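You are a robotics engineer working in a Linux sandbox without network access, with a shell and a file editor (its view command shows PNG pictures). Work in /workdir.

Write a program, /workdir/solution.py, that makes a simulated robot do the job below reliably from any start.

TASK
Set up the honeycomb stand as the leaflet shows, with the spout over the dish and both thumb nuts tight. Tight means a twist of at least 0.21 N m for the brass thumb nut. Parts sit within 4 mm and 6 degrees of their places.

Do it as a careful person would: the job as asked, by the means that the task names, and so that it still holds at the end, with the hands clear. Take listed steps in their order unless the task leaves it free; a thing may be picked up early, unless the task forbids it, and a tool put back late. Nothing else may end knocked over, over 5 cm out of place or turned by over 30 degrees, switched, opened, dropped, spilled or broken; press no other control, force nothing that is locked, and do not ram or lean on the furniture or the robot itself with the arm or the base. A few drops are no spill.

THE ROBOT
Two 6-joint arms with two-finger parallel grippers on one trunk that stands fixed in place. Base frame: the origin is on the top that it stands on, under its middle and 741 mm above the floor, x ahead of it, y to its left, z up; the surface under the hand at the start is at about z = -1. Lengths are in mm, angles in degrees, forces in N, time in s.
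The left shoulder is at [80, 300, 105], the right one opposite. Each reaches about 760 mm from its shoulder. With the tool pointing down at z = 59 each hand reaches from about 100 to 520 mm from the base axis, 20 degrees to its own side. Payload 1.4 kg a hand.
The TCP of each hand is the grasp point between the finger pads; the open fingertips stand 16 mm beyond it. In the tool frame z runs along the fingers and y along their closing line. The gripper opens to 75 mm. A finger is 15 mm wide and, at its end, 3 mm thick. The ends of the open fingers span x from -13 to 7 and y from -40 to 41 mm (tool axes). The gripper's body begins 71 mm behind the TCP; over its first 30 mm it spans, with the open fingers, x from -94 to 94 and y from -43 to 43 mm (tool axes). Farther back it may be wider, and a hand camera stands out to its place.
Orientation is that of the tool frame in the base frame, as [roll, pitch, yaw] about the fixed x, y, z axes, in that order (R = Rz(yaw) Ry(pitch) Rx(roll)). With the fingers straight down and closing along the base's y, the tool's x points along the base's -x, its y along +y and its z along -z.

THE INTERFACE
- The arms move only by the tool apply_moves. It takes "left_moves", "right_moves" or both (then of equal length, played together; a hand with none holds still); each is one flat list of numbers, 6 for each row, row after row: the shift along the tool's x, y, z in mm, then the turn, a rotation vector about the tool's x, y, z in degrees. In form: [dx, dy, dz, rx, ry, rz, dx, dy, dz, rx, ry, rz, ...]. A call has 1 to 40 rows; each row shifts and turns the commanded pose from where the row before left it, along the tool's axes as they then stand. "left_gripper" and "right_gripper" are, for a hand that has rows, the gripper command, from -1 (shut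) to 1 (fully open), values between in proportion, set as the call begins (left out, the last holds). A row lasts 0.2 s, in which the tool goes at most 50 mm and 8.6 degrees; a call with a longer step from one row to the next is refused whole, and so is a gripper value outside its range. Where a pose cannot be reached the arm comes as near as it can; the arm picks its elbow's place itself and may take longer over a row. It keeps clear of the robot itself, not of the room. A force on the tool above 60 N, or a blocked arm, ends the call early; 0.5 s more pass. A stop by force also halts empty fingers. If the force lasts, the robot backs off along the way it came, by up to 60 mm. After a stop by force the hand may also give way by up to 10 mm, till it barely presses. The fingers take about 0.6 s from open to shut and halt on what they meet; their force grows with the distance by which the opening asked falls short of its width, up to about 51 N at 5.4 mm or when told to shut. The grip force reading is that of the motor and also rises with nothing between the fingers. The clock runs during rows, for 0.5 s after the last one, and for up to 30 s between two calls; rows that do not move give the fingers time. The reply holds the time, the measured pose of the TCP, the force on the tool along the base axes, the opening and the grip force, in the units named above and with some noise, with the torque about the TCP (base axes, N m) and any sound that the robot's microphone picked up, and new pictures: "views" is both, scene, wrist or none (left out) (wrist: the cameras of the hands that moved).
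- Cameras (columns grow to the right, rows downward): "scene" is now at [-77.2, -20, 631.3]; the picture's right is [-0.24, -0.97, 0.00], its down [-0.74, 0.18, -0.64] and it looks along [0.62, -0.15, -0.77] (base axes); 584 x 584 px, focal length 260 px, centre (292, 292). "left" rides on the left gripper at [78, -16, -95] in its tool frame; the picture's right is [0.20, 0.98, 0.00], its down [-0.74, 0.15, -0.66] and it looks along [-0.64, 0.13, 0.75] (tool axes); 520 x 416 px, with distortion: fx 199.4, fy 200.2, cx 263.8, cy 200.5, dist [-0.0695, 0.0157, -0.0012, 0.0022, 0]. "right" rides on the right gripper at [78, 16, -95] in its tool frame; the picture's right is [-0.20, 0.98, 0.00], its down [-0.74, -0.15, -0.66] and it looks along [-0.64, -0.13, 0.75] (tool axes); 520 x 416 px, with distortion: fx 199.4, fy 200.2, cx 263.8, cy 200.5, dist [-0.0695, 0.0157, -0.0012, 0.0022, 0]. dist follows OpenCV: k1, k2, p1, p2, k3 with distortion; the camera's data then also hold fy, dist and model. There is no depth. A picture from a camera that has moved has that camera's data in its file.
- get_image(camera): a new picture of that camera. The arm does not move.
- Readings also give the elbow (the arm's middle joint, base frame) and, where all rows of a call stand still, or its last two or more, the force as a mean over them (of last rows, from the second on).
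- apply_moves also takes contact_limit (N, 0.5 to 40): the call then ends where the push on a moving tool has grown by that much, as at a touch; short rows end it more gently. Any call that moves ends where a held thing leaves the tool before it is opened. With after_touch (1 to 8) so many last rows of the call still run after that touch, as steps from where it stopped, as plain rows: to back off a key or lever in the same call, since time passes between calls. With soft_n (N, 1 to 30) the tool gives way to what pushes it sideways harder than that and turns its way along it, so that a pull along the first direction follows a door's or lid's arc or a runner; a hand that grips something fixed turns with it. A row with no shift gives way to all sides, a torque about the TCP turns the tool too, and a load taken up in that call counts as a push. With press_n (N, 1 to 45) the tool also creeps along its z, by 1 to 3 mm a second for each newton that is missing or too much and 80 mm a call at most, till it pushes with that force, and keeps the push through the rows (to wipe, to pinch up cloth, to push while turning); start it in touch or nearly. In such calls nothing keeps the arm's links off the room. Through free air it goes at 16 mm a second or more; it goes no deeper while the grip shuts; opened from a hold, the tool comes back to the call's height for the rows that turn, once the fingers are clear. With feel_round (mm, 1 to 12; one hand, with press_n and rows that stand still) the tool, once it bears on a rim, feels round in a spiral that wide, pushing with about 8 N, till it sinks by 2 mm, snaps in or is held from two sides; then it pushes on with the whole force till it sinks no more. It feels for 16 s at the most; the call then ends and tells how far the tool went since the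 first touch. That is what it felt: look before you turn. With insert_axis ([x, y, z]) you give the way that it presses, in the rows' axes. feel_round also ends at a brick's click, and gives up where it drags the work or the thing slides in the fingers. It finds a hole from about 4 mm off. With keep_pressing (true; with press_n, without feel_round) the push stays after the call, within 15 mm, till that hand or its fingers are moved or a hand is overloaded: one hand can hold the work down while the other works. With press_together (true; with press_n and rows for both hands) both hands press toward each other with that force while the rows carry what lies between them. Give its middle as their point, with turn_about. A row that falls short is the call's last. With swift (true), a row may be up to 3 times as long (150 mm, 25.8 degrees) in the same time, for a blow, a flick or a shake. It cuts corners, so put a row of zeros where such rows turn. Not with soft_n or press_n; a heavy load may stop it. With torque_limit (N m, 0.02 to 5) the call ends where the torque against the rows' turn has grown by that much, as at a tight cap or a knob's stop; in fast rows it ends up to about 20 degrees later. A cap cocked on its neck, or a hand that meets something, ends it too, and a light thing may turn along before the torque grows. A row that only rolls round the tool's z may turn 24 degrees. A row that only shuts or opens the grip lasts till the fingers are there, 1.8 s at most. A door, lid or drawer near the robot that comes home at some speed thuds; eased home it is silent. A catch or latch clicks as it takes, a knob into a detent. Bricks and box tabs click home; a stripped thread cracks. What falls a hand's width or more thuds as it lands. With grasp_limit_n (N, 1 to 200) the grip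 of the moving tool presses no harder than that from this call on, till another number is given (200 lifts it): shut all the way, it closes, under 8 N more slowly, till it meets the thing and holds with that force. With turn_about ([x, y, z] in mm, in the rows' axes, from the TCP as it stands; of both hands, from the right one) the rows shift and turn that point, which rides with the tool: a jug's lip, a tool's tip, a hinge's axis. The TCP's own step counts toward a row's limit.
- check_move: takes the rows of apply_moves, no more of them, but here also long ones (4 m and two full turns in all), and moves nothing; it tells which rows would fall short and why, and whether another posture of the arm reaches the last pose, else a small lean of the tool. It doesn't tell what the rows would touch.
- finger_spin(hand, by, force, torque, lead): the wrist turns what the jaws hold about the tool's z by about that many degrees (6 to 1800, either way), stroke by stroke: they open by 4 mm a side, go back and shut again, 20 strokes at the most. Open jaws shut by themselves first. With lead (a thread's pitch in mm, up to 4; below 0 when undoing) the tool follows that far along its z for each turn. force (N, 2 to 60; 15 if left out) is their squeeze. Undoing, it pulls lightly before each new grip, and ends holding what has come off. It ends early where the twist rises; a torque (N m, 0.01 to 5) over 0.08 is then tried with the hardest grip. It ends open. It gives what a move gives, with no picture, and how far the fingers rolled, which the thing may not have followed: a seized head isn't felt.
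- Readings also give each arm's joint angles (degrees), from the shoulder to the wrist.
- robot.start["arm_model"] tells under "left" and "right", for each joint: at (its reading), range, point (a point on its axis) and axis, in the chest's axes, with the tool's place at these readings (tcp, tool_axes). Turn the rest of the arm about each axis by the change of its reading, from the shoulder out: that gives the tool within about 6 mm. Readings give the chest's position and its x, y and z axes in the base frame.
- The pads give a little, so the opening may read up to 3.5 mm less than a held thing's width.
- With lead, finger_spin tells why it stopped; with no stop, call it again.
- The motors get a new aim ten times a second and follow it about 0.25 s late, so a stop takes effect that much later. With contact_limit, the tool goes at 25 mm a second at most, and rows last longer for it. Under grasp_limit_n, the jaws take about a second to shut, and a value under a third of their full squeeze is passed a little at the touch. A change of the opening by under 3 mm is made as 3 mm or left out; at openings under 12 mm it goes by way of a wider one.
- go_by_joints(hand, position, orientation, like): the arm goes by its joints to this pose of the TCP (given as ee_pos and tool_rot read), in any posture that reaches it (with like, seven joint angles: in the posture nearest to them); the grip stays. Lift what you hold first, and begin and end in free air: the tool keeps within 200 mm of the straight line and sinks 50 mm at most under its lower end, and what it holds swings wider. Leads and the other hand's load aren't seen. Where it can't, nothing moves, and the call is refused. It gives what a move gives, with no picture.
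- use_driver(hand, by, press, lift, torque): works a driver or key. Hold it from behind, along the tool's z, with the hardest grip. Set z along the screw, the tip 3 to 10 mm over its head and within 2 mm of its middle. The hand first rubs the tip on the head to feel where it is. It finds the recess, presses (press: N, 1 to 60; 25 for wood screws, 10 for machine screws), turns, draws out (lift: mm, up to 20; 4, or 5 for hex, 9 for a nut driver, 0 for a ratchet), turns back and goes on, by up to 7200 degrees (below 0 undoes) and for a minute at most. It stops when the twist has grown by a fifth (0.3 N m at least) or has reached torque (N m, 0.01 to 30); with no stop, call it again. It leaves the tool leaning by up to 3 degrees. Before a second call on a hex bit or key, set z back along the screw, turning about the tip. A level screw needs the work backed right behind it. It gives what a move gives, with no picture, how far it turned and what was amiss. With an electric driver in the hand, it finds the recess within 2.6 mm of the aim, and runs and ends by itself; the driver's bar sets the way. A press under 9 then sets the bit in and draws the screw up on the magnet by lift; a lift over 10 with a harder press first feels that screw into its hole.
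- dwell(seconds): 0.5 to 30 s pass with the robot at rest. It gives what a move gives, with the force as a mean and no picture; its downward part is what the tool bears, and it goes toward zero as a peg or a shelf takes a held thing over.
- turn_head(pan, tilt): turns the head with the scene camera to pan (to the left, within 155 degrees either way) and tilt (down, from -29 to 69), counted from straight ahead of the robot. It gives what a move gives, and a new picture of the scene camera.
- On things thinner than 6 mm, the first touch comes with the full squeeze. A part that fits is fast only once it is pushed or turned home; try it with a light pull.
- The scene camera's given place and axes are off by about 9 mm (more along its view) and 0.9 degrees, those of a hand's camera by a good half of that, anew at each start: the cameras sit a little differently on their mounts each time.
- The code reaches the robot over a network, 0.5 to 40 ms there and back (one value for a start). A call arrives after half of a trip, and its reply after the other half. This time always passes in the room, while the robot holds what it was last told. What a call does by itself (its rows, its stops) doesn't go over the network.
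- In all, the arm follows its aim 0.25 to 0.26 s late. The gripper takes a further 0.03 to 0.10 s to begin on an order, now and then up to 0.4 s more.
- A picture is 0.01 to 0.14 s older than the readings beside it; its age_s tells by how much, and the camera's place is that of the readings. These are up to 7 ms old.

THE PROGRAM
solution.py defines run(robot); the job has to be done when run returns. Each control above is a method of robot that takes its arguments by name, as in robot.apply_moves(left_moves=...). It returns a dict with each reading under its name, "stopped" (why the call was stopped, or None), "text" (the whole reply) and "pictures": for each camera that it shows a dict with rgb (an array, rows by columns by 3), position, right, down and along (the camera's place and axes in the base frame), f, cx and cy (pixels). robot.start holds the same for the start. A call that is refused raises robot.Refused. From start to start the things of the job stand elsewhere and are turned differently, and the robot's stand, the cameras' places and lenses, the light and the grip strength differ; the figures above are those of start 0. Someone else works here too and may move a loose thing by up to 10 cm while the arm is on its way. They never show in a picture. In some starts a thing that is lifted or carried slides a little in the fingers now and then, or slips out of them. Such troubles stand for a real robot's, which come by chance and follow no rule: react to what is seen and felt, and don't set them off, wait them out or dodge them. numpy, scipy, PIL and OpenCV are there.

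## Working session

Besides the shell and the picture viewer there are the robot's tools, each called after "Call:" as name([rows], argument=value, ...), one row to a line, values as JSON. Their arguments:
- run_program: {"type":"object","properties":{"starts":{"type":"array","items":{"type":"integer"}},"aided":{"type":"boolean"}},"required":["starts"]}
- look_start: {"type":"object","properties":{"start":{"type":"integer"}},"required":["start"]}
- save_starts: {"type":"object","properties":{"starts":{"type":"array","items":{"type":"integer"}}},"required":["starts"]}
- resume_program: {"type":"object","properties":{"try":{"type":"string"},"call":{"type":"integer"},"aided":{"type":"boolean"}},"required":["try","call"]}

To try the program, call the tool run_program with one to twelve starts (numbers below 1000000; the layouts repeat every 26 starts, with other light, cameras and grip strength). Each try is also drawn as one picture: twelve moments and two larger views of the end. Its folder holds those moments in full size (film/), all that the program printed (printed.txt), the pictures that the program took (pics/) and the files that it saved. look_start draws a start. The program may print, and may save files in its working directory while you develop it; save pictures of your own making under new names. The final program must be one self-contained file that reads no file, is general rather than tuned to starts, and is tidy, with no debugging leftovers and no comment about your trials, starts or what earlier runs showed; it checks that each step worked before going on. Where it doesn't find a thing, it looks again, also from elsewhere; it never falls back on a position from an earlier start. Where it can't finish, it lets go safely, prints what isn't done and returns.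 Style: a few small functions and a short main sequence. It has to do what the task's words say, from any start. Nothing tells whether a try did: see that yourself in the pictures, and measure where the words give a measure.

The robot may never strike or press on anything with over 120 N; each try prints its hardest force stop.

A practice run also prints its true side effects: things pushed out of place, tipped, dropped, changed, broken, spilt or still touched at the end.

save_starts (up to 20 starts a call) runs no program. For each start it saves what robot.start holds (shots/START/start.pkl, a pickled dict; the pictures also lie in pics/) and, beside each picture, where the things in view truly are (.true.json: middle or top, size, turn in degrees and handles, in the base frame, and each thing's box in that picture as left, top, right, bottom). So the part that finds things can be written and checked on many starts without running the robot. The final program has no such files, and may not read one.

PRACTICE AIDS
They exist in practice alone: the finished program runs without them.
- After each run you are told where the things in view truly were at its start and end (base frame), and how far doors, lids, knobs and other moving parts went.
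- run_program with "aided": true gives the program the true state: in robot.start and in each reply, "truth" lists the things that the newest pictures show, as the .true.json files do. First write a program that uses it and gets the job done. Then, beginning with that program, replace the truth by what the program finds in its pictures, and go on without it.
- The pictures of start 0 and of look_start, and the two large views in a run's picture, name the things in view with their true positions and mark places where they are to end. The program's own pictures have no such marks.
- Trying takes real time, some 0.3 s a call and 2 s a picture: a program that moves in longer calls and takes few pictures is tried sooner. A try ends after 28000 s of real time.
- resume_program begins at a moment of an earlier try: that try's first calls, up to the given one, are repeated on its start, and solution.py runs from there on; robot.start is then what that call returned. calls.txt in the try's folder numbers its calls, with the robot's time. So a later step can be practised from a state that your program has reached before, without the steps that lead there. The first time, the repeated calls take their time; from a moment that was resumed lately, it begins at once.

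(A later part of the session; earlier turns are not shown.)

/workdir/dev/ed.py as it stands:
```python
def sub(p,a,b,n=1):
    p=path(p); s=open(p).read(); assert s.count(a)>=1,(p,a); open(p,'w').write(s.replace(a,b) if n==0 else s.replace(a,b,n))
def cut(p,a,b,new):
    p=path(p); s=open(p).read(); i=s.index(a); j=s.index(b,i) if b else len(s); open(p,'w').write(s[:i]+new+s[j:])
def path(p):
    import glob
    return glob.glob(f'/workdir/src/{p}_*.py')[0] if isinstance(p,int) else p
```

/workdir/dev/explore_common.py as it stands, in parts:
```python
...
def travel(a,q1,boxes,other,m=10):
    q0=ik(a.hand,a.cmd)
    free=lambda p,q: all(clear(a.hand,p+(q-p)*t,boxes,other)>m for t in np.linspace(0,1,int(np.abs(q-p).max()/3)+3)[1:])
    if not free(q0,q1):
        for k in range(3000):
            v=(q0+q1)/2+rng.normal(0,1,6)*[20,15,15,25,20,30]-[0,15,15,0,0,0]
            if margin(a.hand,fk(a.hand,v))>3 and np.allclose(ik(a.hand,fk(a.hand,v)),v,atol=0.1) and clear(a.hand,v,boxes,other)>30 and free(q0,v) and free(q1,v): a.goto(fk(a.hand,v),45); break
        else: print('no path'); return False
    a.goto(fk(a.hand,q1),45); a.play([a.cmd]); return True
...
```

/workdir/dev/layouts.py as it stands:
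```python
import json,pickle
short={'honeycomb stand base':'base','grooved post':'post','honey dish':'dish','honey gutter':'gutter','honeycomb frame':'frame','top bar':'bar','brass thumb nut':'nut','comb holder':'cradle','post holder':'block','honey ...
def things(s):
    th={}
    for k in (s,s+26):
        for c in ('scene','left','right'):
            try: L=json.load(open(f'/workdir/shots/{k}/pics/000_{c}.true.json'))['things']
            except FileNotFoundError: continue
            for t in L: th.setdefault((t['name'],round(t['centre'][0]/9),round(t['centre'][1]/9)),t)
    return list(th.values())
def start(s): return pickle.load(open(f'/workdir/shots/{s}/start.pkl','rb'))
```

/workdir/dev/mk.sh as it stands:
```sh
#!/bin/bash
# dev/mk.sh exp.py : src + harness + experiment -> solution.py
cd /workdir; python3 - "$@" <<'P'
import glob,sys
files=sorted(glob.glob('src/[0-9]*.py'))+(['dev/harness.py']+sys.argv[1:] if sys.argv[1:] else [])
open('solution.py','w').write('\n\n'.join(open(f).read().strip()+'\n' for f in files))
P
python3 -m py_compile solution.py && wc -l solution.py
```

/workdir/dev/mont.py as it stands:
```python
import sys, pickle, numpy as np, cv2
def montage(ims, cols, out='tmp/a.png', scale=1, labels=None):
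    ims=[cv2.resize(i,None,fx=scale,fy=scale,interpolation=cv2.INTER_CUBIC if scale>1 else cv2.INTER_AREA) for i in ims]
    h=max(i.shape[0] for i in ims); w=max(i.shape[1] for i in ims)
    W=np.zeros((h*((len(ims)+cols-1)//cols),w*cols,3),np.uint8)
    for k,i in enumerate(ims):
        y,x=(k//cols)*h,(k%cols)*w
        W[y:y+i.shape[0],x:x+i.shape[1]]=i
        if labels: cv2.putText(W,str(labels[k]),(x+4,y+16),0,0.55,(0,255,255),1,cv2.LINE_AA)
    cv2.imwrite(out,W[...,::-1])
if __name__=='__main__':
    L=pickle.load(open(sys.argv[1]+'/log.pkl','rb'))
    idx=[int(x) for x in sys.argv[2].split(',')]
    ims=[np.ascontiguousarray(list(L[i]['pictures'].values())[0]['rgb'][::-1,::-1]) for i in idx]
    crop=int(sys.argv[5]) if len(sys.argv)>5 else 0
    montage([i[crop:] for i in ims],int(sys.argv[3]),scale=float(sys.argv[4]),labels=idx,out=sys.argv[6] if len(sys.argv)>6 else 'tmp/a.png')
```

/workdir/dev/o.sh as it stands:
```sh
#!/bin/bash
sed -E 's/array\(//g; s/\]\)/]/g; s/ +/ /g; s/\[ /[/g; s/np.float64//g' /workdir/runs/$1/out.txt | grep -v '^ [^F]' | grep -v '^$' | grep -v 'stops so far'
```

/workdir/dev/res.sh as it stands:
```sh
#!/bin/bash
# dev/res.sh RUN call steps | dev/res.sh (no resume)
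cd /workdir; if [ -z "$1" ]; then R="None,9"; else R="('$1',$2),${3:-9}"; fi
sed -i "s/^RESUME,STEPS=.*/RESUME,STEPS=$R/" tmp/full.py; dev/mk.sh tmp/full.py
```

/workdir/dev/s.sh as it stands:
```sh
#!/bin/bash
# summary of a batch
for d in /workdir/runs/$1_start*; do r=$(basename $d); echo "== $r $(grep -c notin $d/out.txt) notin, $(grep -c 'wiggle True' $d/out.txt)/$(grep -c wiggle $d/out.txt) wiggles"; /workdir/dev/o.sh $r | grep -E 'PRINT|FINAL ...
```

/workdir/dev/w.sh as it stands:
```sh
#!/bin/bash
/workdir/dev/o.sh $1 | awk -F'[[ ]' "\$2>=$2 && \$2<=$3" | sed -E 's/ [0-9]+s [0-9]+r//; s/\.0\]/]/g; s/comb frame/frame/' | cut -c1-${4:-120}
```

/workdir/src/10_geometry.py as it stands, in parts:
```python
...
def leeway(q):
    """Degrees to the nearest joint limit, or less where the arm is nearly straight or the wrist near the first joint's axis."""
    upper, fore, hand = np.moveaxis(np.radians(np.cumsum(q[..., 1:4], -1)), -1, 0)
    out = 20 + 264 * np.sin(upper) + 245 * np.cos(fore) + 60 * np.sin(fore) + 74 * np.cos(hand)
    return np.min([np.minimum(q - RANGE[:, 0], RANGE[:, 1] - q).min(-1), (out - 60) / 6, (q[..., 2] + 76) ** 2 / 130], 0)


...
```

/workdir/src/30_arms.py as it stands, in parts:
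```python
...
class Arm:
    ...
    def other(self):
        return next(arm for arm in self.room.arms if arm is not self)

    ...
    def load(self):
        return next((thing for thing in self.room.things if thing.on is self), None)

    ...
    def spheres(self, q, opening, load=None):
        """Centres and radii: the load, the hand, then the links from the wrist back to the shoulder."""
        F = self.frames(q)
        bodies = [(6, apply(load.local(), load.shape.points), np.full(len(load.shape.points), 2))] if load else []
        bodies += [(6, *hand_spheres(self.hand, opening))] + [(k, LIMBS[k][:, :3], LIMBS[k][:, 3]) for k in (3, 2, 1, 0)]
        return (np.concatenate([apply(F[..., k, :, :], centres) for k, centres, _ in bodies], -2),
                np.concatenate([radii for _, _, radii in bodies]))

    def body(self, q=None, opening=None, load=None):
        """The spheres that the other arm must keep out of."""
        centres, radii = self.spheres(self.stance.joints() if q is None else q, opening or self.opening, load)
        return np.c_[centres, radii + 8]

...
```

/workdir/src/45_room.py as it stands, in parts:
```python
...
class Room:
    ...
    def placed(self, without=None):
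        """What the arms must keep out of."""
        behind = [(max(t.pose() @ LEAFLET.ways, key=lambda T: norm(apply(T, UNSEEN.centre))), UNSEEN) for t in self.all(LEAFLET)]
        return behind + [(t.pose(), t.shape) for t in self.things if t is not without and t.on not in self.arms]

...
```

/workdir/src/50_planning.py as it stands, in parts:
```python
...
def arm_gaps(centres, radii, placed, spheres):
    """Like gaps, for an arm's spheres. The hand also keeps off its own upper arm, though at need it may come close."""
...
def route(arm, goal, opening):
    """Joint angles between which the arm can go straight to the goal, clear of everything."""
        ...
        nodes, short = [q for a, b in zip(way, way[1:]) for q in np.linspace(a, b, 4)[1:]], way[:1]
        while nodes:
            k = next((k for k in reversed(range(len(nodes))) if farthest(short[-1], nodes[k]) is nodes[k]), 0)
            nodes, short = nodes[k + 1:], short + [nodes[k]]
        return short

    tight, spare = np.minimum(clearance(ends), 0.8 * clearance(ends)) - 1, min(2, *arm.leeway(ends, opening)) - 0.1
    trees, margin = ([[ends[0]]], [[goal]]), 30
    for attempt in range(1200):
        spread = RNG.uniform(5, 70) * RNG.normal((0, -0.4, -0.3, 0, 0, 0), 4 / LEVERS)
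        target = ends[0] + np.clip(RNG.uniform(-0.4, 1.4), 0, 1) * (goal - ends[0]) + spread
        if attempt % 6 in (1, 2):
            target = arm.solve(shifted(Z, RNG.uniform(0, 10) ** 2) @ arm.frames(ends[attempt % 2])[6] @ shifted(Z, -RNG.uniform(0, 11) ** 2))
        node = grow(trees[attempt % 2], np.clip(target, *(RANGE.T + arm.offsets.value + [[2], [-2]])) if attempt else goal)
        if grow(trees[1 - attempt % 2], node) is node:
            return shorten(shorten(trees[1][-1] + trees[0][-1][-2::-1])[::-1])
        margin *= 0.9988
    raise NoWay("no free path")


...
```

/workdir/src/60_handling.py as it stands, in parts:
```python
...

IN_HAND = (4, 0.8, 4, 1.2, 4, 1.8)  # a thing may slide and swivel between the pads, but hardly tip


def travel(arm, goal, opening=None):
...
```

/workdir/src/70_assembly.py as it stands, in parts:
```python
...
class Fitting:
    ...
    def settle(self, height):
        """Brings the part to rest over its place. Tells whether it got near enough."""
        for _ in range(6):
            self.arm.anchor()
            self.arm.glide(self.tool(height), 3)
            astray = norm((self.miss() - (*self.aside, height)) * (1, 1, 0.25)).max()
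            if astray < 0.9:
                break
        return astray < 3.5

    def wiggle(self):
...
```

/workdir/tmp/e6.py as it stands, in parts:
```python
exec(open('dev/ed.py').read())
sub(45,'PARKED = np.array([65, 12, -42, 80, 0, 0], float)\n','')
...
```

```bash
cd /workdir && cat > tmp/e.py <<'E'
exec(open('dev/ed.py').read())
sub(60,'''but hardly tip
''','''but hardly tip
SLID = (12, 0.8, 12, 1.2, 4, 1.8)
''')
sub(70,'''"""Brings the part to rest over its place. Tells whether it got near enough."""''','''"""Brings the part to rest over its place, and tells whether it got there. If not, it may have slid far in the fingers."""''')
sub(70,'''        return astray < 3.5
''','''        self.thing.error.spread[:] = IN_HAND if astray < 3.5 else SLID
        return astray < 3.5
''')
E
python3 tmp/e.py; dev/w.sh 030_start146 140 260 130 | grep -v "conf base" | head -60; dev/w.sh 030_start146 300 470 150 | grep -v "conf base" | head -60
```

```text
[142] insp 2 1.1 [-0.3 1.1 2.2 2.5 0.6 1.2] [-1.3 -39.6 45]y-167t2
[142] checkpoint post
[148] conf post 2 [1.2] [-0.3 -0.3 0] 0.3
[148] top 2 [1.1 86]
[148] top 2 [0.2 73]
[151] conf post 1 [1.2] [0.4 0.4 0] 0.3
[158] conf post 1 [1.3] [0.1 0.0 -1.2] 0.5
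[158] took left 21.3 [0.2 -13.6 174.2]
[168] conf post 4 [1] [-0.1 0.0 0.2] 0.2
[171] settled [-0.7 -0.0 22.2] [109.6 29.9 135]y-180t0
[174] conf post 2 [1.1] [0.3 -0.2 -0.4] 0.3
[174] IN [0.2 0.0 1.3] [109.6 29.9 113]y-180t0 
[178] insp 2 1.1 [-0.1 0.3 0.9 0.3 -0.0 -0.3] [109.4 28.9 113]y-180t0
[178] checkpoint post
[178] PRINT post: no free path
[181] checkpoint post
[186] conf post 2 [1.3] [-2.1 -0.6 -0] 0.5
[186] top 2 [1.1 64]
[186] top 2 [0.3 62]
[189] conf post 1 [1.6] [0.4 0.2 -0] 0.0
[196] conf post 1 [1.5] [1.0 -1.5 0.4] 1.0
[196] took left 45.6 [0.3 -0.3 179.1]
[201] conf post 2 [1.3] [8.1 0.6 1.3] 1.7
[211] conf post 1 [1] [1.1 -0.3 1.1] 1.0
[211] took right 21.3 [0.3 0.1 53.3]
[216] conf post 2 [1.3] [-0.7 0.8 -4.7] 3.5
[226] conf post 1 [1.3] [3.6 0.4 -0.6] 3.1
[226] took left 21.3 [-0.3 17.4 177.8]
[226] PRINT post: no free path
[240] conf post 2 [1.1] [0.3 -3.7 0] 0.3
[240] put down
[241] checkpoint post
[245] conf post 2 [1.3] [0.2 -0.2 -0] 0.1
[245] top 2 [0.9 60]
[245] top 2 [0.2 56]
[250] conf post 1 [1.2] [0.8 1.4 0] 2.6
[257] conf post 1 [1] [0.3 -1.2 -0.8] 2.9
[257] took left 20.9 [-0.6 -11.8 174.9]
[300] conf gutter 2 [1.2] [1.4 0.7 -0] 0.2
[300] put down
[305] conf gutter 1 [1.3] [-1.4 1.9 -0] 0.1
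[310] STOP stopped in row 5 (left hand): the held thing left the tool; the commanded pose is now the measured one
[310] TEXT stopped in row 5 (left hand): the held thing left the tool; the commanded pose is now the measured one
[311] PRINT gutter: stopped in row 5 (left hand): the held thing left the tool; the commanded pose is now the measured one
[363] found gutter [171.5 145.5 11] up1
[363] checkpoint gutter
[367] conf gutter 1 [1.1] [0.8 2.2 0] 0.6
[368] TEXT left hand out of reach, approached as far as the arm can: row 3 (row 3: the arm would meet the robot's body; short by 8.0 mm and 0.0 degree
[369] PRINT gutter: out of reach
[374] checkpoint gutter
[377] conf gutter 1 [1.2] [-0.2 -3.1 -0] 1.3
[378] TEXT left hand out of reach, approached as far as the arm can: row 4 (row 4: the arm would meet the robot's body; short by 7.0 mm and 0.0 degree
[379] PRINT gutter: out of reach
[384] checkpoint gutter
[387] conf gutter 1 [1.1] [-0.8 -0.3 -0] 0.3
[394] conf gutter 1 [1.2] [-2.0 -2.3 3.7] 2.8
[394] took left 1.9 [15.2 -36.8 24.5]
[395] STOP stopped in row 8 (left hand): the held thing left the tool; the commanded pose is now the measured one
[395] TEXT stopped in row 8 (left hand): the held thing left the tool; the commanded pose is now the measured one
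[396] PRINT gutter: stopped in row 8 (left hand): the held thing left the tool; the commanded pose is now the measured one
[448] found gutter [162.0 99.8 10.9] up1
[448] checkpoint gutter
[452] conf gutter 1 [1.3] [-0.1 -0.4 -0] 0.6
[459] conf gutter 1 [1.2] [1.0 -1.0 1.7] 1.5
[459] took left 1.9 [61.1 -16.0 24.8]
[468] conf gutter 4 [1.1] [-1.2 0.7 1.8] 1.3
[470] settled [-0.5 0.3 142.4] [-0.1 9.2 228]y0t1
```

```bash
cd /workdir && cat > tmp/a1.py <<'E'
exec(open('dev/lib.py').read())
d=pickle.load(open(f'runs/030_start146/ck_178.pkl','rb')); room=d['room']
for a in room.arms:
    c,r=a.spheres(a.goal[None],a.opening)
    print(a.hand,a.goal.round(),a.leeway(a.goal).round(1),a.leeway(a.goal,a.opening).round(1),arm_gaps(c,r,room.placed(),[]).min().round(1),arm_gaps(c,r,[],[a.other.body()]).min().round(1))
    for k in range(3):
        t=time.time()
        try: n=len(route(a,a.berth,a.opening))
        except NoWay: n='fail'
        print('  ',n,round(time.time()-t,1))
E
python3 tmp/a1.py
```

```text
left [-34.  18. -19.  62.  27. -39.] 16.1 16.1 4.5 35.1
   4 0.1
   3 0.2
   4 0.2
right [ 80.  40.  20. -69. -76.  64.] 5.0 5.0 33.9 31.3
   5 1.6
   4 4.1
   fail 4.1
```

```bash
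cd /workdir && cat > tmp/e.py <<'E'
exec(open('dev/ed.py').read())
sub(50,'range(1200):\n        spread','range(3000):\n        spread')
sub(50,'margin *= 0.9988','margin = max(0.9988 * margin, 7)')
E
python3 tmp/e.py; python3 tmp/a1.py; dev/res.sh
```

```text
left [-34.  18. -19.  62.  27. -39.] 16.1 16.1 4.5 35.1
   4 0.1
   3 0.2
   4 0.2
right [ 80.  40.  20. -69. -76.  64.] 5.0 5.0 33.9 31.3
   5 1.6
   4 4.0
   5 5.5
1805 solution.py
```

Call:
run_program(starts=[203,206,219,205,221,210,212,222,217,209,211,151], aided=true)

```text
start 203: the program ran to its end; ended at 1650 s after 633 calls; force stops 0; side effects: none; picture: runs/033_start203/film.png
truly, at the start (base frame, mm): honeycomb stand base middle [291.0, -58.0, 12.0], turned 9.0 degrees; grooved post middle [182.0, 121.0, 100.0], turned 19.0 degrees; grooved post middle [222.0, 358.0, 100.0], turned -51.0 degrees; honey dish middle [285.0, -362.0, 12.0], turned 21.0 degrees; honey gutter middle [509.0, -430.0, 6.0], turned -79.0 degrees; honeycomb frame middle [505.0, 201.0, 51.0], turned -101.0 degrees; top bar middle [390.0, -370.0, 1.0], turned -85.0 degrees; brass thumb nut middle [144.0, -283.0, 3.0], turned -162.0 degrees; brass thumb nut middle [134.0, -202.0, 3.0], turned 34.0 degrees; post holder middle [353.0, 258.0, 9.0], turned -94.0 degrees; comb holder middle [505.0, 201.0, 6.0], turned -101.0 degrees; honeycomb stand leaflet middle [665.0, -44.0, 128.0], turned -96.0 degrees
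truly, at the end (base frame, mm): honeycomb stand base middle [291.0, -58.0, 12.0], turned 9.0 degrees; grooved post middle [395.0, -12.0, 109.0], turned -172.0 degrees; grooved post middle [178.0, -46.0, 109.0], turned 8.0 degrees; honey dish middle [298.0, -97.0, 39.0], turned 68.0 degrees; honey gutter middle [289.0, -49.0, 81.0], turned 9.0 degrees; honeycomb frame middle [286.0, -29.0, 142.0], turned -171.0 degrees; top bar middle [287.0, -28.0, 200.0], turned 9.0 degrees; brass thumb nut middle [174.0, -47.0, 214.0], turned 122.0 degrees; brass thumb nut middle [399.0, -12.0, 214.0], turned 70.0 degrees

start 206: the program ran to its end; ended at 1807 s after 640 calls; force stops 2, the hardest at 64 N; side effects: hc nut0 is still touched; hc bar is still touched; picture: runs/033_start206/film.png
truly, at the start (base frame, mm): honeycomb stand base middle [473.0, 82.0, 11.0], turned -145.0 degrees; grooved post middle [449.0, 426.0, 99.0], turned -174.0 degrees; grooved post middle [650.0, 73.0, 99.0], turned 122.0 degrees; honey dish middle [90.0, -54.0, 11.0], turned -161.0 degrees; honey gutter middle [268.0, -212.0, 5.0], turned 61.0 degrees; honeycomb frame middle [741.0, 260.0, 50.0], turned -144.0 degrees; top bar middle [200.0, -92.0, 0.0], turned -146.0 degrees; brass thumb nut middle [326.0, 213.0, 2.0], turned -41.0 degrees; brass thumb nut middle [150.0, 206.0, 2.0], turned 94.0 degrees; post holder middle [629.0, 344.0, 8.0], turned 40.0 degrees; honeycomb stand leaflet middle [664.0, -84.0, 127.0], turned -139.0 degrees; egg pan leaflet middle [735.0, -304.0, 127.0], turned 40.0 degrees; comb holder middle [741.0, 260.0, 5.0], turned -144.0 degrees; slotted bridge middle [666.0, -578.0, -1.0], turned 40.0 degrees
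truly, at the end (base frame, mm): honeycomb stand base middle [307.0, 140.0, 11.0], turned 147.0 degrees; grooved post middle [-238.0, 664.0, 169.0], turned 43.0 degrees; grooved post middle [199.0, 176.0, 108.0], turned -33.0 degrees; honey dish middle [382.0, 285.0, 21.0], turned 99.0 degrees; honey gutter middle [325.0, 334.0, 19.0], turned -116.0 degrees; honeycomb frame middle [463.0, 410.0, 21.0], turned 41.0 degrees; top bar middle [-310.0, 768.0, 104.0], turned 110.0 degrees; brass thumb nut middle [-303.0, 739.0, 218.0], turned 173.0 degrees; brass thumb nut middle [150.0, 206.0, 2.0], turned 93.0 degrees

start 219: the program ran to its end; ended at 1675 s after 651 calls; force stops 0; side effects: none; picture: runs/033_start219/film.png
truly, at the start (base frame, mm): honeycomb stand base middle [389.0, -26.0, 8.0], turned 85.0 degrees; grooved post middle [203.0, 22.0, 96.0], turned -122.0 degrees; grooved post middle [381.0, 255.0, 96.0], turned 31.0 degrees; honey dish middle [239.0, -139.0, 8.0], turned 147.0 degrees; honey gutter middle [455.0, -319.0, 2.0], turned -86.0 degrees; honeycomb frame middle [469.0, 316.0, 47.0], turned -86.0 degrees; top bar middle [280.0, -368.0, -3.0], turned -102.0 degrees; brass thumb nut middle [581.0, -386.0, -1.0], turned 143.0 degrees; brass thumb nut middle [123.0, -194.0, -1.0], turned 122.0 degrees; post holder middle [293.0, 270.0, 5.0], turned -89.0 degrees; comb holder middle [469.0, 316.0, 2.0], turned -86.0 degrees; honeycomb stand leaflet middle [621.0, -69.0, 124.0], turned -91.0 degrees
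truly, at the end (base frame, mm): honeycomb stand base middle [389.0, -26.0, 8.0], turned 85.0 degrees; grooved post middle [351.0, -132.0, 105.0], turned 85.0 degrees; grooved post middle [369.0, 86.0, 105.0], turned -96.0 degrees; honey gutter middle [381.0, -25.0, 77.0], turned 85.0 degrees; honeycomb frame middle [361.0, -23.0, 138.0], turned 85.0 degrees; top bar middle [359.0, -24.0, 196.0], turned 85.0 degrees; brass thumb nut middle [369.0, 90.0, 210.0], turned 159.0 degrees; brass thumb nut middle [350.0, -136.0, 210.0], turned -148.0 degrees

start 205: the program ran to its end; ended at 1597 s after 625 calls; force stops 0; side effects: none; picture: runs/033_start205/film.png
truly, at the start (base frame, mm): honeycomb stand base middle [309.0, 10.0, 13.0], turned 25.0 degrees; grooved post middle [172.0, 198.0, 100.0], turned -141.0 degrees; grooved post middle [368.0, 389.0, 100.0], turned 31.0 degrees; honey dish middle [143.0, -432.0, 13.0], turned -131.0 degrees; honey gutter middle [483.0, -338.0, 7.0], turned -174.0 degrees; honeycomb frame middle [474.0, 306.0, 52.0], turned -88.0 degrees; top bar middle [315.0, -339.0, 2.0], turned -85.0 degrees; brass thumb nut middle [275.0, -173.0, 4.0], turned -25.0 degrees; brass thumb nut middle [185.0, -243.0, 4.0], turned 50.0 degrees; comb holder middle [474.0, 306.0, 7.0], turned -88.0 degrees; post holder middle [313.0, 272.0, 10.0], turned -92.0 degrees; honeycomb stand leaflet middle [638.0, 22.0, 128.0], turned -91.0 degrees
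truly, at the end (base frame, mm): honeycomb stand base middle [309.0, 10.0, 13.0], turned 25.0 degrees; grooved post middle [396.0, 83.0, 109.0], turned -155.0 degrees; grooved post middle [197.0, -10.0, 109.0], turned 24.0 degrees; honey dish middle [327.0, -27.0, 40.0], turned 173.0 degrees; honey gutter middle [306.0, 18.0, 82.0], turned 25.0 degrees; honeycomb frame middle [297.0, 37.0, 143.0], turned 25.0 degrees; top bar middle [298.0, 37.0, 201.0], turned 25.0 degrees; brass thumb nut middle [400.0, 85.0, 215.0], turned -86.0 degrees; brass thumb nut middle [193.0, -12.0, 215.0], turned 40.0 degrees

start 221: the program ran to its end; ended at 1650 s after 662 calls; force stops 0; side effects: none; picture: runs/033_start221/film.png
truly, at the start (base frame, mm): honeycomb stand base middle [270.0, 117.0, 15.0], turned 92.0 degrees; grooved post middle [182.0, 337.0, 103.0], turned -15.0 degrees; grooved post middle [364.0, 342.0, 103.0], turned -149.0 degrees; honey dish middle [299.0, -268.0, 15.0], turned 28.0 degrees; honey gutter middle [526.0, -202.0, 9.0], turned -168.0 degrees; honeycomb frame middle [448.0, 435.0, 54.0], turned -79.0 degrees; top bar middle [374.0, -215.0, 4.0], turned -88.0 degrees; brass thumb nut middle [421.0, -391.0, 6.0], turned -4.0 degrees; brass thumb nut middle [226.0, -83.0, 6.0], turned 175.0 degrees; post holder middle [278.0, 384.0, 12.0], turned -86.0 degrees; comb holder middle [448.0, 435.0, 9.0], turned -79.0 degrees
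truly, at the end (base frame, mm): honeycomb stand base middle [270.0, 117.0, 15.0], turned 92.0 degrees; grooved post middle [237.0, 226.0, 112.0], turned -89.0 degrees; grooved post middle [244.0, 6.0, 112.0], turned 91.0 degrees; honey gutter middle [262.0, 117.0, 84.0], turned 92.0 degrees; honeycomb frame middle [241.0, 117.0, 145.0], turned 92.0 degrees; top bar middle [241.0, 118.0, 203.0], turned -88.0 degrees; brass thumb nut middle [244.0, 2.0, 217.0], turned -21.0 degrees; brass thumb nut middle [237.0, 230.0, 217.0], turned 146.0 degrees; post holder middle [278.0, 384.0, 12.0], turned -86.0 degrees; comb holder middle [448.0, 435.0, 9.0], turned -79.0 degrees

start 210: the program ran to its end; ended at 1971 s after 712 calls; force stops 0; side effects: none; picture: runs/033_start210/film.png
truly, at the start (base frame, mm): honeycomb stand base middle [263.0, 57.0, 9.0], turned -91.0 degrees; grooved post middle [132.0, 361.0, 96.0], turned 80.0 degrees; grooved post middle [81.0, 124.0, 96.0], turned 64.0 degrees; honey dish middle [31.0, -125.0, 9.0], turned -134.0 degrees; honey gutter middle [492.0, -333.0, 3.0], turned 51.0 degrees; honeycomb frame middle [403.0, 386.0, 48.0], turned -94.0 degrees; top bar middle [224.0, -261.0, -2.0], turned -103.0 degrees; brass thumb nut middle [434.0, 72.0, 0.0], turned 28.0 degrees; brass thumb nut middle [438.0, -35.0, 0.0], turned -175.0 degrees; comb holder middle [403.0, 386.0, 3.0], turned -94.0 degrees; post holder middle [235.0, 352.0, 6.0], turned -89.0 degrees; honeycomb stand leaflet middle [579.0, 70.0, 124.0], turned -86.0 degrees
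truly, at the end (base frame, mm): honeycomb stand base middle [263.0, 57.0, 9.0], turned -91.0 degrees; grooved post middle [295.0, 166.0, 105.0], turned -92.0 degrees; grooved post middle [289.0, -53.0, 105.0], turned 89.0 degrees; honey dish middle [223.0, 59.0, 36.0], turned 0.0 degrees; honey gutter middle [271.0, 57.0, 78.0], turned -92.0 degrees; honeycomb frame middle [291.0, 56.0, 139.0], turned 88.0 degrees; top bar middle [292.0, 58.0, 197.0], turned -92.0 degrees; brass thumb nut middle [295.0, 170.0, 211.0], turned 68.0 degrees; brass thumb nut middle [289.0, -57.0, 211.0], turned 172.0 degrees; post holder middle [235.0, 352.0, 6.0], turned -89.0 degrees

start 212: the program ran to its end; ended at 1932 s after 744 calls; force stops 0; side effects: none; picture: runs/033_start212/film.png
truly, at the start (base frame, mm): honeycomb stand base middle [310.0, 244.0, 12.0], turned 169.0 degrees; grooved post middle [142.0, 604.0, 100.0], turned -105.0 degrees; grooved post middle [105.0, 482.0, 100.0], turned -16.0 degrees; honey dish middle [39.0, 106.0, 13.0], turned -122.0 degrees; honey gutter middle [508.0, -142.0, 6.0], turned 71.0 degrees; honeycomb frame middle [435.0, 516.0, 51.0], turned -83.0 degrees; top bar middle [246.0, -117.0, 1.0], turned 50.0 degrees; brass thumb nut middle [200.0, 65.0, 3.0], turned -47.0 degrees; brass thumb nut middle [338.0, 51.0, 3.0], turned -172.0 degrees; honeycomb stand leaflet middle [605.0, 253.0, 128.0], turned -95.0 degrees; comb holder middle [435.0, 516.0, 6.0], turned -83.0 degrees; post holder middle [282.0, 512.0, 9.0], turned -93.0 degrees
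truly, at the end (base frame, mm): honeycomb stand base middle [310.0, 244.0, 12.0], turned 168.0 degrees; grooved post middle [412.0, 194.0, 109.0], turned 168.0 degrees; grooved post middle [196.0, 238.0, 109.0], turned -11.0 degrees; honey gutter middle [307.0, 236.0, 81.0], turned 169.0 degrees; honeycomb frame middle [303.0, 216.0, 142.0], turned 169.0 degrees; top bar middle [303.0, 216.0, 200.0], turned 169.0 degrees; brass thumb nut middle [192.0, 239.0, 214.0], turned -15.0 degrees; brass thumb nut middle [416.0, 193.0, 214.0], turned 171.0 degrees; post holder middle [282.0, 512.0, 9.0], turned -93.0 degrees; comb holder middle [435.0, 516.0, 6.0], turned -83.0 degrees

start 222: the program ran to its end; ended at 1693 s after 638 calls; force stops 0; side effects: none; picture: runs/033_start222/film.png
truly, at the start (base frame, mm): honeycomb stand base middle [339.0, 140.0, 15.0], turned -173.0 degrees; grooved post middle [172.0, 372.0, 103.0], turned 176.0 degrees; grooved post middle [555.0, 390.0, 103.0], turned 83.0 degrees; honey dish middle [94.0, -83.0, 15.0], turned 60.0 degrees; honey gutter middle [560.0, -221.0, 9.0], turned -10.0 degrees; honeycomb frame middle [396.0, 393.0, 54.0], turned -99.0 degrees; top bar middle [277.0, -276.0, 4.0], turned -90.0 degrees; brass thumb nut middle [367.0, -14.0, 6.0], turned 63.0 degrees; brass thumb nut middle [385.0, -116.0, 6.0], turned 10.0 degrees; comb holder middle [396.0, 393.0, 9.0], turned -99.0 degrees; post holder middle [274.0, 364.0, 12.0], turned -86.0 degrees; honeycomb stand leaflet middle [615.0, 126.0, 131.0], turned -89.0 degrees
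truly, at the end (base frame, mm): honeycomb stand base middle [339.0, 140.0, 15.0], turned -173.0 degrees; grooved post middle [233.0, 98.0, 112.0], turned 6.0 degrees; grooved post middle [451.0, 124.0, 112.0], turned -174.0 degrees; honey dish middle [335.0, 180.0, 42.0], turned -69.0 degrees; honey gutter middle [339.0, 131.0, 84.0], turned -173.0 degrees; honeycomb frame middle [342.0, 110.0, 145.0], turned -173.0 degrees; top bar middle [341.0, 111.0, 203.0], turned 7.0 degrees; brass thumb nut middle [229.0, 98.0, 217.0], turned -23.0 degrees; brass thumb nut middle [455.0, 124.0, 217.0], turned 11.0 degrees; post holder middle [274.0, 364.0, 12.0], turned -86.0 degrees

start 217: the program ran to its end; ended at 1025 s after 285 calls; force stops 0; side effects: none; picture: runs/033_start217/film.png
truly, at the start (base frame, mm): honeycomb stand base middle [368.0, 36.0, 17.0], turned -97.0 degrees; grooved post middle [182.0, 78.0, 104.0], turned 56.0 degrees; grooved post middle [408.0, 451.0, 104.0], turned -83.0 degrees; honey dish middle [142.0, -21.0, 17.0], turned 176.0 degrees; honey gutter middle [462.0, -250.0, 11.0], turned 86.0 degrees; honeycomb frame middle [513.0, 302.0, 56.0], turned -96.0 degrees; top bar middle [185.0, -251.0, 6.0], turned 98.0 degrees; brass thumb nut middle [377.0, -198.0, 8.0], turned 130.0 degrees; brass thumb nut middle [232.0, 134.0, 8.0], turned -122.0 degrees; post holder middle [353.0, 330.0, 14.0], turned 83.0 degrees; comb holder middle [513.0, 302.0, 11.0], turned -96.0 degrees; honeycomb stand leaflet middle [659.0, 1.0, 132.0], turned -97.0 degrees
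truly, at the end (base frame, mm): honeycomb stand base middle [368.0, 36.0, 17.0], turned -97.0 degrees; grooved post middle [384.0, -76.0, 113.0], turned 83.0 degrees; grooved post middle [332.0, 226.0, 11.0], turned 167.0 degrees; honey dish middle [327.0, 41.0, 44.0], turned -166.0 degrees; honey gutter middle [462.0, -250.0, 11.0], turned 86.0 degrees; honeycomb frame middle [513.0, 302.0, 56.0], turned -96.0 degrees; top bar middle [185.0, -251.0, 6.0], turned 98.0 degrees; brass thumb nut middle [377.0, -198.0, 8.0], turned 130.0 degrees; brass thumb nut middle [232.0, 134.0, 8.0], turned -122.0 degrees

start 209: the program ran to its end; ended at 1602 s after 641 calls; force stops 0; side effects: none; picture: runs/033_start209/film.png
truly, at the start (base frame, mm): honeycomb stand base middle [355.0, -239.0, 12.0], turned -85.0 degrees; grooved post middle [121.0, 6.0, 100.0], turned -154.0 degrees; grooved post middle [190.0, -175.0, 100.0], turned -99.0 degrees; honey dish middle [261.0, -511.0, 13.0], turned -178.0 degrees; honey gutter middle [506.0, -560.0, 6.0], turned -84.0 degrees; honeycomb frame middle [414.0, 82.0, 51.0], turned -74.0 degrees; top bar middle [387.0, -534.0, 1.0], turned -74.0 degrees; brass thumb nut middle [482.0, -178.0, 3.0], turned 24.0 degrees; brass thumb nut middle [189.0, -621.0, 3.0], turned 109.0 degrees; comb holder middle [414.0, 82.0, 6.0], turned -74.0 degrees; honeycomb stand leaflet middle [648.0, -292.0, 128.0], turned -83.0 degrees; post holder middle [282.0, 34.0, 9.0], turned -84.0 degrees
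truly, at the end (base frame, mm): honeycomb stand base middle [355.0, -239.0, 12.0], turned -85.0 degrees; grooved post middle [374.0, -127.0, 109.0], turned -86.0 degrees; grooved post middle [393.0, -346.0, 109.0], turned 94.0 degrees; honey dish middle [314.0, -241.0, 41.0], turned -130.0 degrees; honey gutter middle [363.0, -238.0, 81.0], turned -85.0 degrees; honeycomb frame middle [384.0, -237.0, 142.0], turned -85.0 degrees; top bar middle [384.0, -236.0, 200.0], turned 95.0 degrees; brass thumb nut middle [373.0, -123.0, 214.0], turned -49.0 degrees; brass thumb nut middle [393.0, -350.0, 214.0], turned 69.0 degrees

start 211: the program ran to its end; ended at 1866 s after 719 calls; force stops 0; side effects: none; picture: runs/033_start211/film.png
truly, at the start (base frame, mm): honeycomb stand base middle [307.0, -211.0, 13.0], turned -100.0 degrees; grooved post middle [151.0, 37.0, 100.0], turned 2.0 degrees; grooved post middle [119.0, -25.0, 100.0], turned 2.0 degrees; honey dish middle [222.0, -515.0, 13.0], turned 128.0 degrees; honey gutter middle [440.0, -524.0, 7.0], turned -104.0 degrees; honeycomb frame middle [412.0, 122.0, 52.0], turned -101.0 degrees; top bar middle [317.0, -606.0, 2.0], turned -96.0 degrees; brass thumb nut middle [166.0, -93.0, 4.0], turned 161.0 degrees; brass thumb nut middle [300.0, -419.0, 4.0], turned 140.0 degrees; comb holder middle [412.0, 122.0, 7.0], turned -101.0 degrees; post holder middle [291.0, 96.0, 10.0], turned -90.0 degrees; honeycomb stand leaflet middle [628.0, -156.0, 128.0], turned -89.0 degrees
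truly, at the end (base frame, mm): honeycomb stand base middle [307.0, -211.0, 13.0], turned -100.0 degrees; grooved post middle [355.0, -108.0, 109.0], turned -100.0 degrees; grooved post middle [316.0, -325.0, 109.0], turned 79.0 degrees; honey dish middle [266.0, -203.0, 40.0], turned 19.0 degrees; honey gutter middle [315.0, -213.0, 81.0], turned -100.0 degrees; honeycomb frame middle [335.0, -216.0, 142.0], turned -100.0 degrees; top bar middle [336.0, -216.0, 200.0], turned 80.0 degrees; brass thumb nut middle [355.0, -104.0, 214.0], turned -152.0 degrees; brass thumb nut middle [316.0, -329.0, 214.0], turned 124.0 degrees

start 151: the program ran to its end; ended at 1642 s after 641 calls; force stops 0; side effects: none; picture: runs/033_start151/film.png
truly, at the start (base frame, mm): honeycomb stand base middle [291.0, -58.0, 12.0], turned 9.0 degrees; grooved post middle [182.0, 121.0, 100.0], turned 19.0 degrees; grooved post middle [222.0, 358.0, 100.0], turned -51.0 degrees; honey dish middle [285.0, -362.0, 12.0], turned 21.0 degrees; honey gutter middle [509.0, -430.0, 6.0], turned -79.0 degrees; honeycomb frame middle [505.0, 201.0, 51.0], turned -101.0 degrees; top bar middle [390.0, -370.0, 1.0], turned -85.0 degrees; brass thumb nut middle [144.0, -283.0, 3.0], turned -162.0 degrees; brass thumb nut middle [134.0, -202.0, 3.0], turned 34.0 degrees; post holder middle [353.0, 258.0, 9.0], turned -94.0 degrees; comb holder middle [505.0, 201.0, 6.0], turned -101.0 degrees; honeycomb stand leaflet middle [665.0, -44.0, 128.0], turned -96.0 degrees
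truly, at the end (base frame, mm): honeycomb stand base middle [291.0, -58.0, 12.0], turned 9.0 degrees; grooved post middle [395.0, -12.0, 109.0], turned -172.0 degrees; grooved post middle [178.0, -46.0, 109.0], turned 8.0 degrees; honey dish middle [298.0, -98.0, 40.0], turned 55.0 degrees; honey gutter middle [290.0, -49.0, 81.0], turned 9.0 degrees; honeycomb frame middle [287.0, -29.0, 142.0], turned -171.0 degrees; top bar middle [287.0, -28.0, 200.0], turned 9.0 degrees; brass thumb nut middle [174.0, -46.0, 214.0], turned 111.0 degrees; brass thumb nut middle [399.0, -11.0, 214.0], turned -61.0 degrees
```

```bash
cd /workdir; dev/s.sh 033 170 | grep -v FINAL | head -100
```

```text
== 033_start151 0 notin, 0/0 wiggles
== 033_start203 2 notin, 0/2 wiggles
== 033_start205 1 notin, 0/1 wiggles
== 033_start206 4 notin, 1/5 wiggles
[295 752s] PRINT comb frame: the comb frame is not where it was
[348 906s] found comb frame [110.1 68.3 50] up1
[406 1034s] PRINT top bar: stopped in row 12 (left hand): the held thing left the tool
[458 1183s] found top bar [215.5 -129.5 6] up1
[468 1219s] PRINT top bar: stopped in row 6 (left hand): the held thing left the tool
[521 1371s] found top bar [213.3 -127.3 6] up1
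[598 1570s] PRINT thumb nut: out of reach
[609 1611s] PRINT thumb nut: out of reach
[622 1672s] PRINT thumb nut: stopped in row 12 (left hand): the force on the tool passed its limit at 62 N (the readings are from after the stop)
[625 1694s] TEXT the left wrist leant on something, up to 13 N
[633 1712s] PRINT thumb nut: stopped in row 3 (left hand): the force on the tool passed its limit at 64 N (the readings are from after the stop)
[638 1754s] PRINT thumb nut: no way to grasp it and bring it there
[639 1776s] PRINT thumb nut: no way to grasp it and bring it there
[639 1776s] PRINT thumb nut: no way to grasp it and bring it there
[639 1776s] PRINT thumb nut: no way to grasp it and bring it there
[639 1776s] PRINT thumb nut: no way to grasp it and bring it there
[639 1776s] PRINT thumb nut: no way to grasp it and bring it there
[639 1776s] PRINT thumb nut: no way to grasp it and bring it there
[639 1776s] PRINT thumb nut: no way to grasp it and bring it there
[639 1776s] PRINT thumb nut: no way to grasp it and bring it there
[639 1776s] PRINT thumb nut: no way to grasp it and bring it there
[639 1776s] PRINT Not done (too many mishaps): thumb nut, thumb nut
== 033_start209 0 notin, 2/2 wiggles
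== 033_start210 3 notin, 2/5 wiggles
[373 1092s] PRINT thumb nut: the thumb nut is not where it was
[426 1242s] found thumb nut [402.8 -112.8 8] up1
== 033_start211 2 notin, 3/5 wiggles
[351 923s] PRINT top bar: it does not sit right
[389 1024s] PRINT thumb nut: the thumb nut is not where it was
[442 1176s] found thumb nut [222.1 -38.4 8] up1
== 033_start212 1 notin, 3/4 wiggles
[61 209s] TEXT left hand out of reach,  (row 1: the arm would meet the robot's body; short by 5 mm and 0 degrees)
[61 209s] PRINT dish: out of reach
[72 237s] TEXT left hand out of reach,  (row 1: the arm would meet the robot's body; short by 7 mm and 0 degrees)
[73 237s] PRINT dish: out of reach
[86 274s] TEXT left hand out of reach,  (row 5: the arm would meet the robot's body; short by 5 mm and 0 degrees)
[87 275s] PRINT dish: out of reach
[88 279s] TEXT left hand out of reach,  (row 1: the arm would meet the robot's body; short by 8 mm and 2 degrees)
[89 280s] PRINT dish: out of reach
[267 752s] PRINT gutter: the gutter is not where it was
[320 905s] found gutter [64.4 -123.6 11] up1
== 033_start217 0 notin, 0/0 wiggles
[137 407s] PRINT post: stopped in row 17 (left hand): the held thing left the tool
[189 551s] found post [352.2 224.7 11] up0
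[194 578s] PRINT post: no way to grasp it and bring it there
[202 618s] PRINT post: no way to grasp it and bring it there
[210 658s] PRINT post: no way to grasp it and bring it there
[218 697s] PRINT post: no way to grasp it and bring it there
[226 735s] PRINT post: no way to grasp it and bring it there
[233 769s] PRINT post: no way to grasp it and bring it there
[240 801s] PRINT post: no way to grasp it and bring it there
[247 838s] PRINT post: no way to grasp it and bring it there
[254 873s] PRINT post: no way to grasp it and bring it there
[261 908s] PRINT post: no way to grasp it and bring it there
[268 942s] PRINT post: no way to grasp it and bring it there
[275 978s] PRINT post: no way to grasp it and bring it there
[282 1011s] PRINT post: no way to grasp it and bring it there
[284 1024s] PRINT Not done (too many mishaps): post, gutter, comb frame, top bar, thumb nut, thumb nut
== 033_start219 2 notin, 0/1 wiggles
[283 771s] PRINT top bar: the top bar is not where it was
[335 917s] found top bar [330.8 -434.8 6] up1
== 033_start221 0 notin, 1/1 wiggles
== 033_start222 0 notin, 1/1 wiggles
[98 338s] TEXT left hand out of reach,  (row 22: the arm would meet the robot's body; short by 2 mm and 3 degrees)
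[99 339s] PRINT post: out of reach
```

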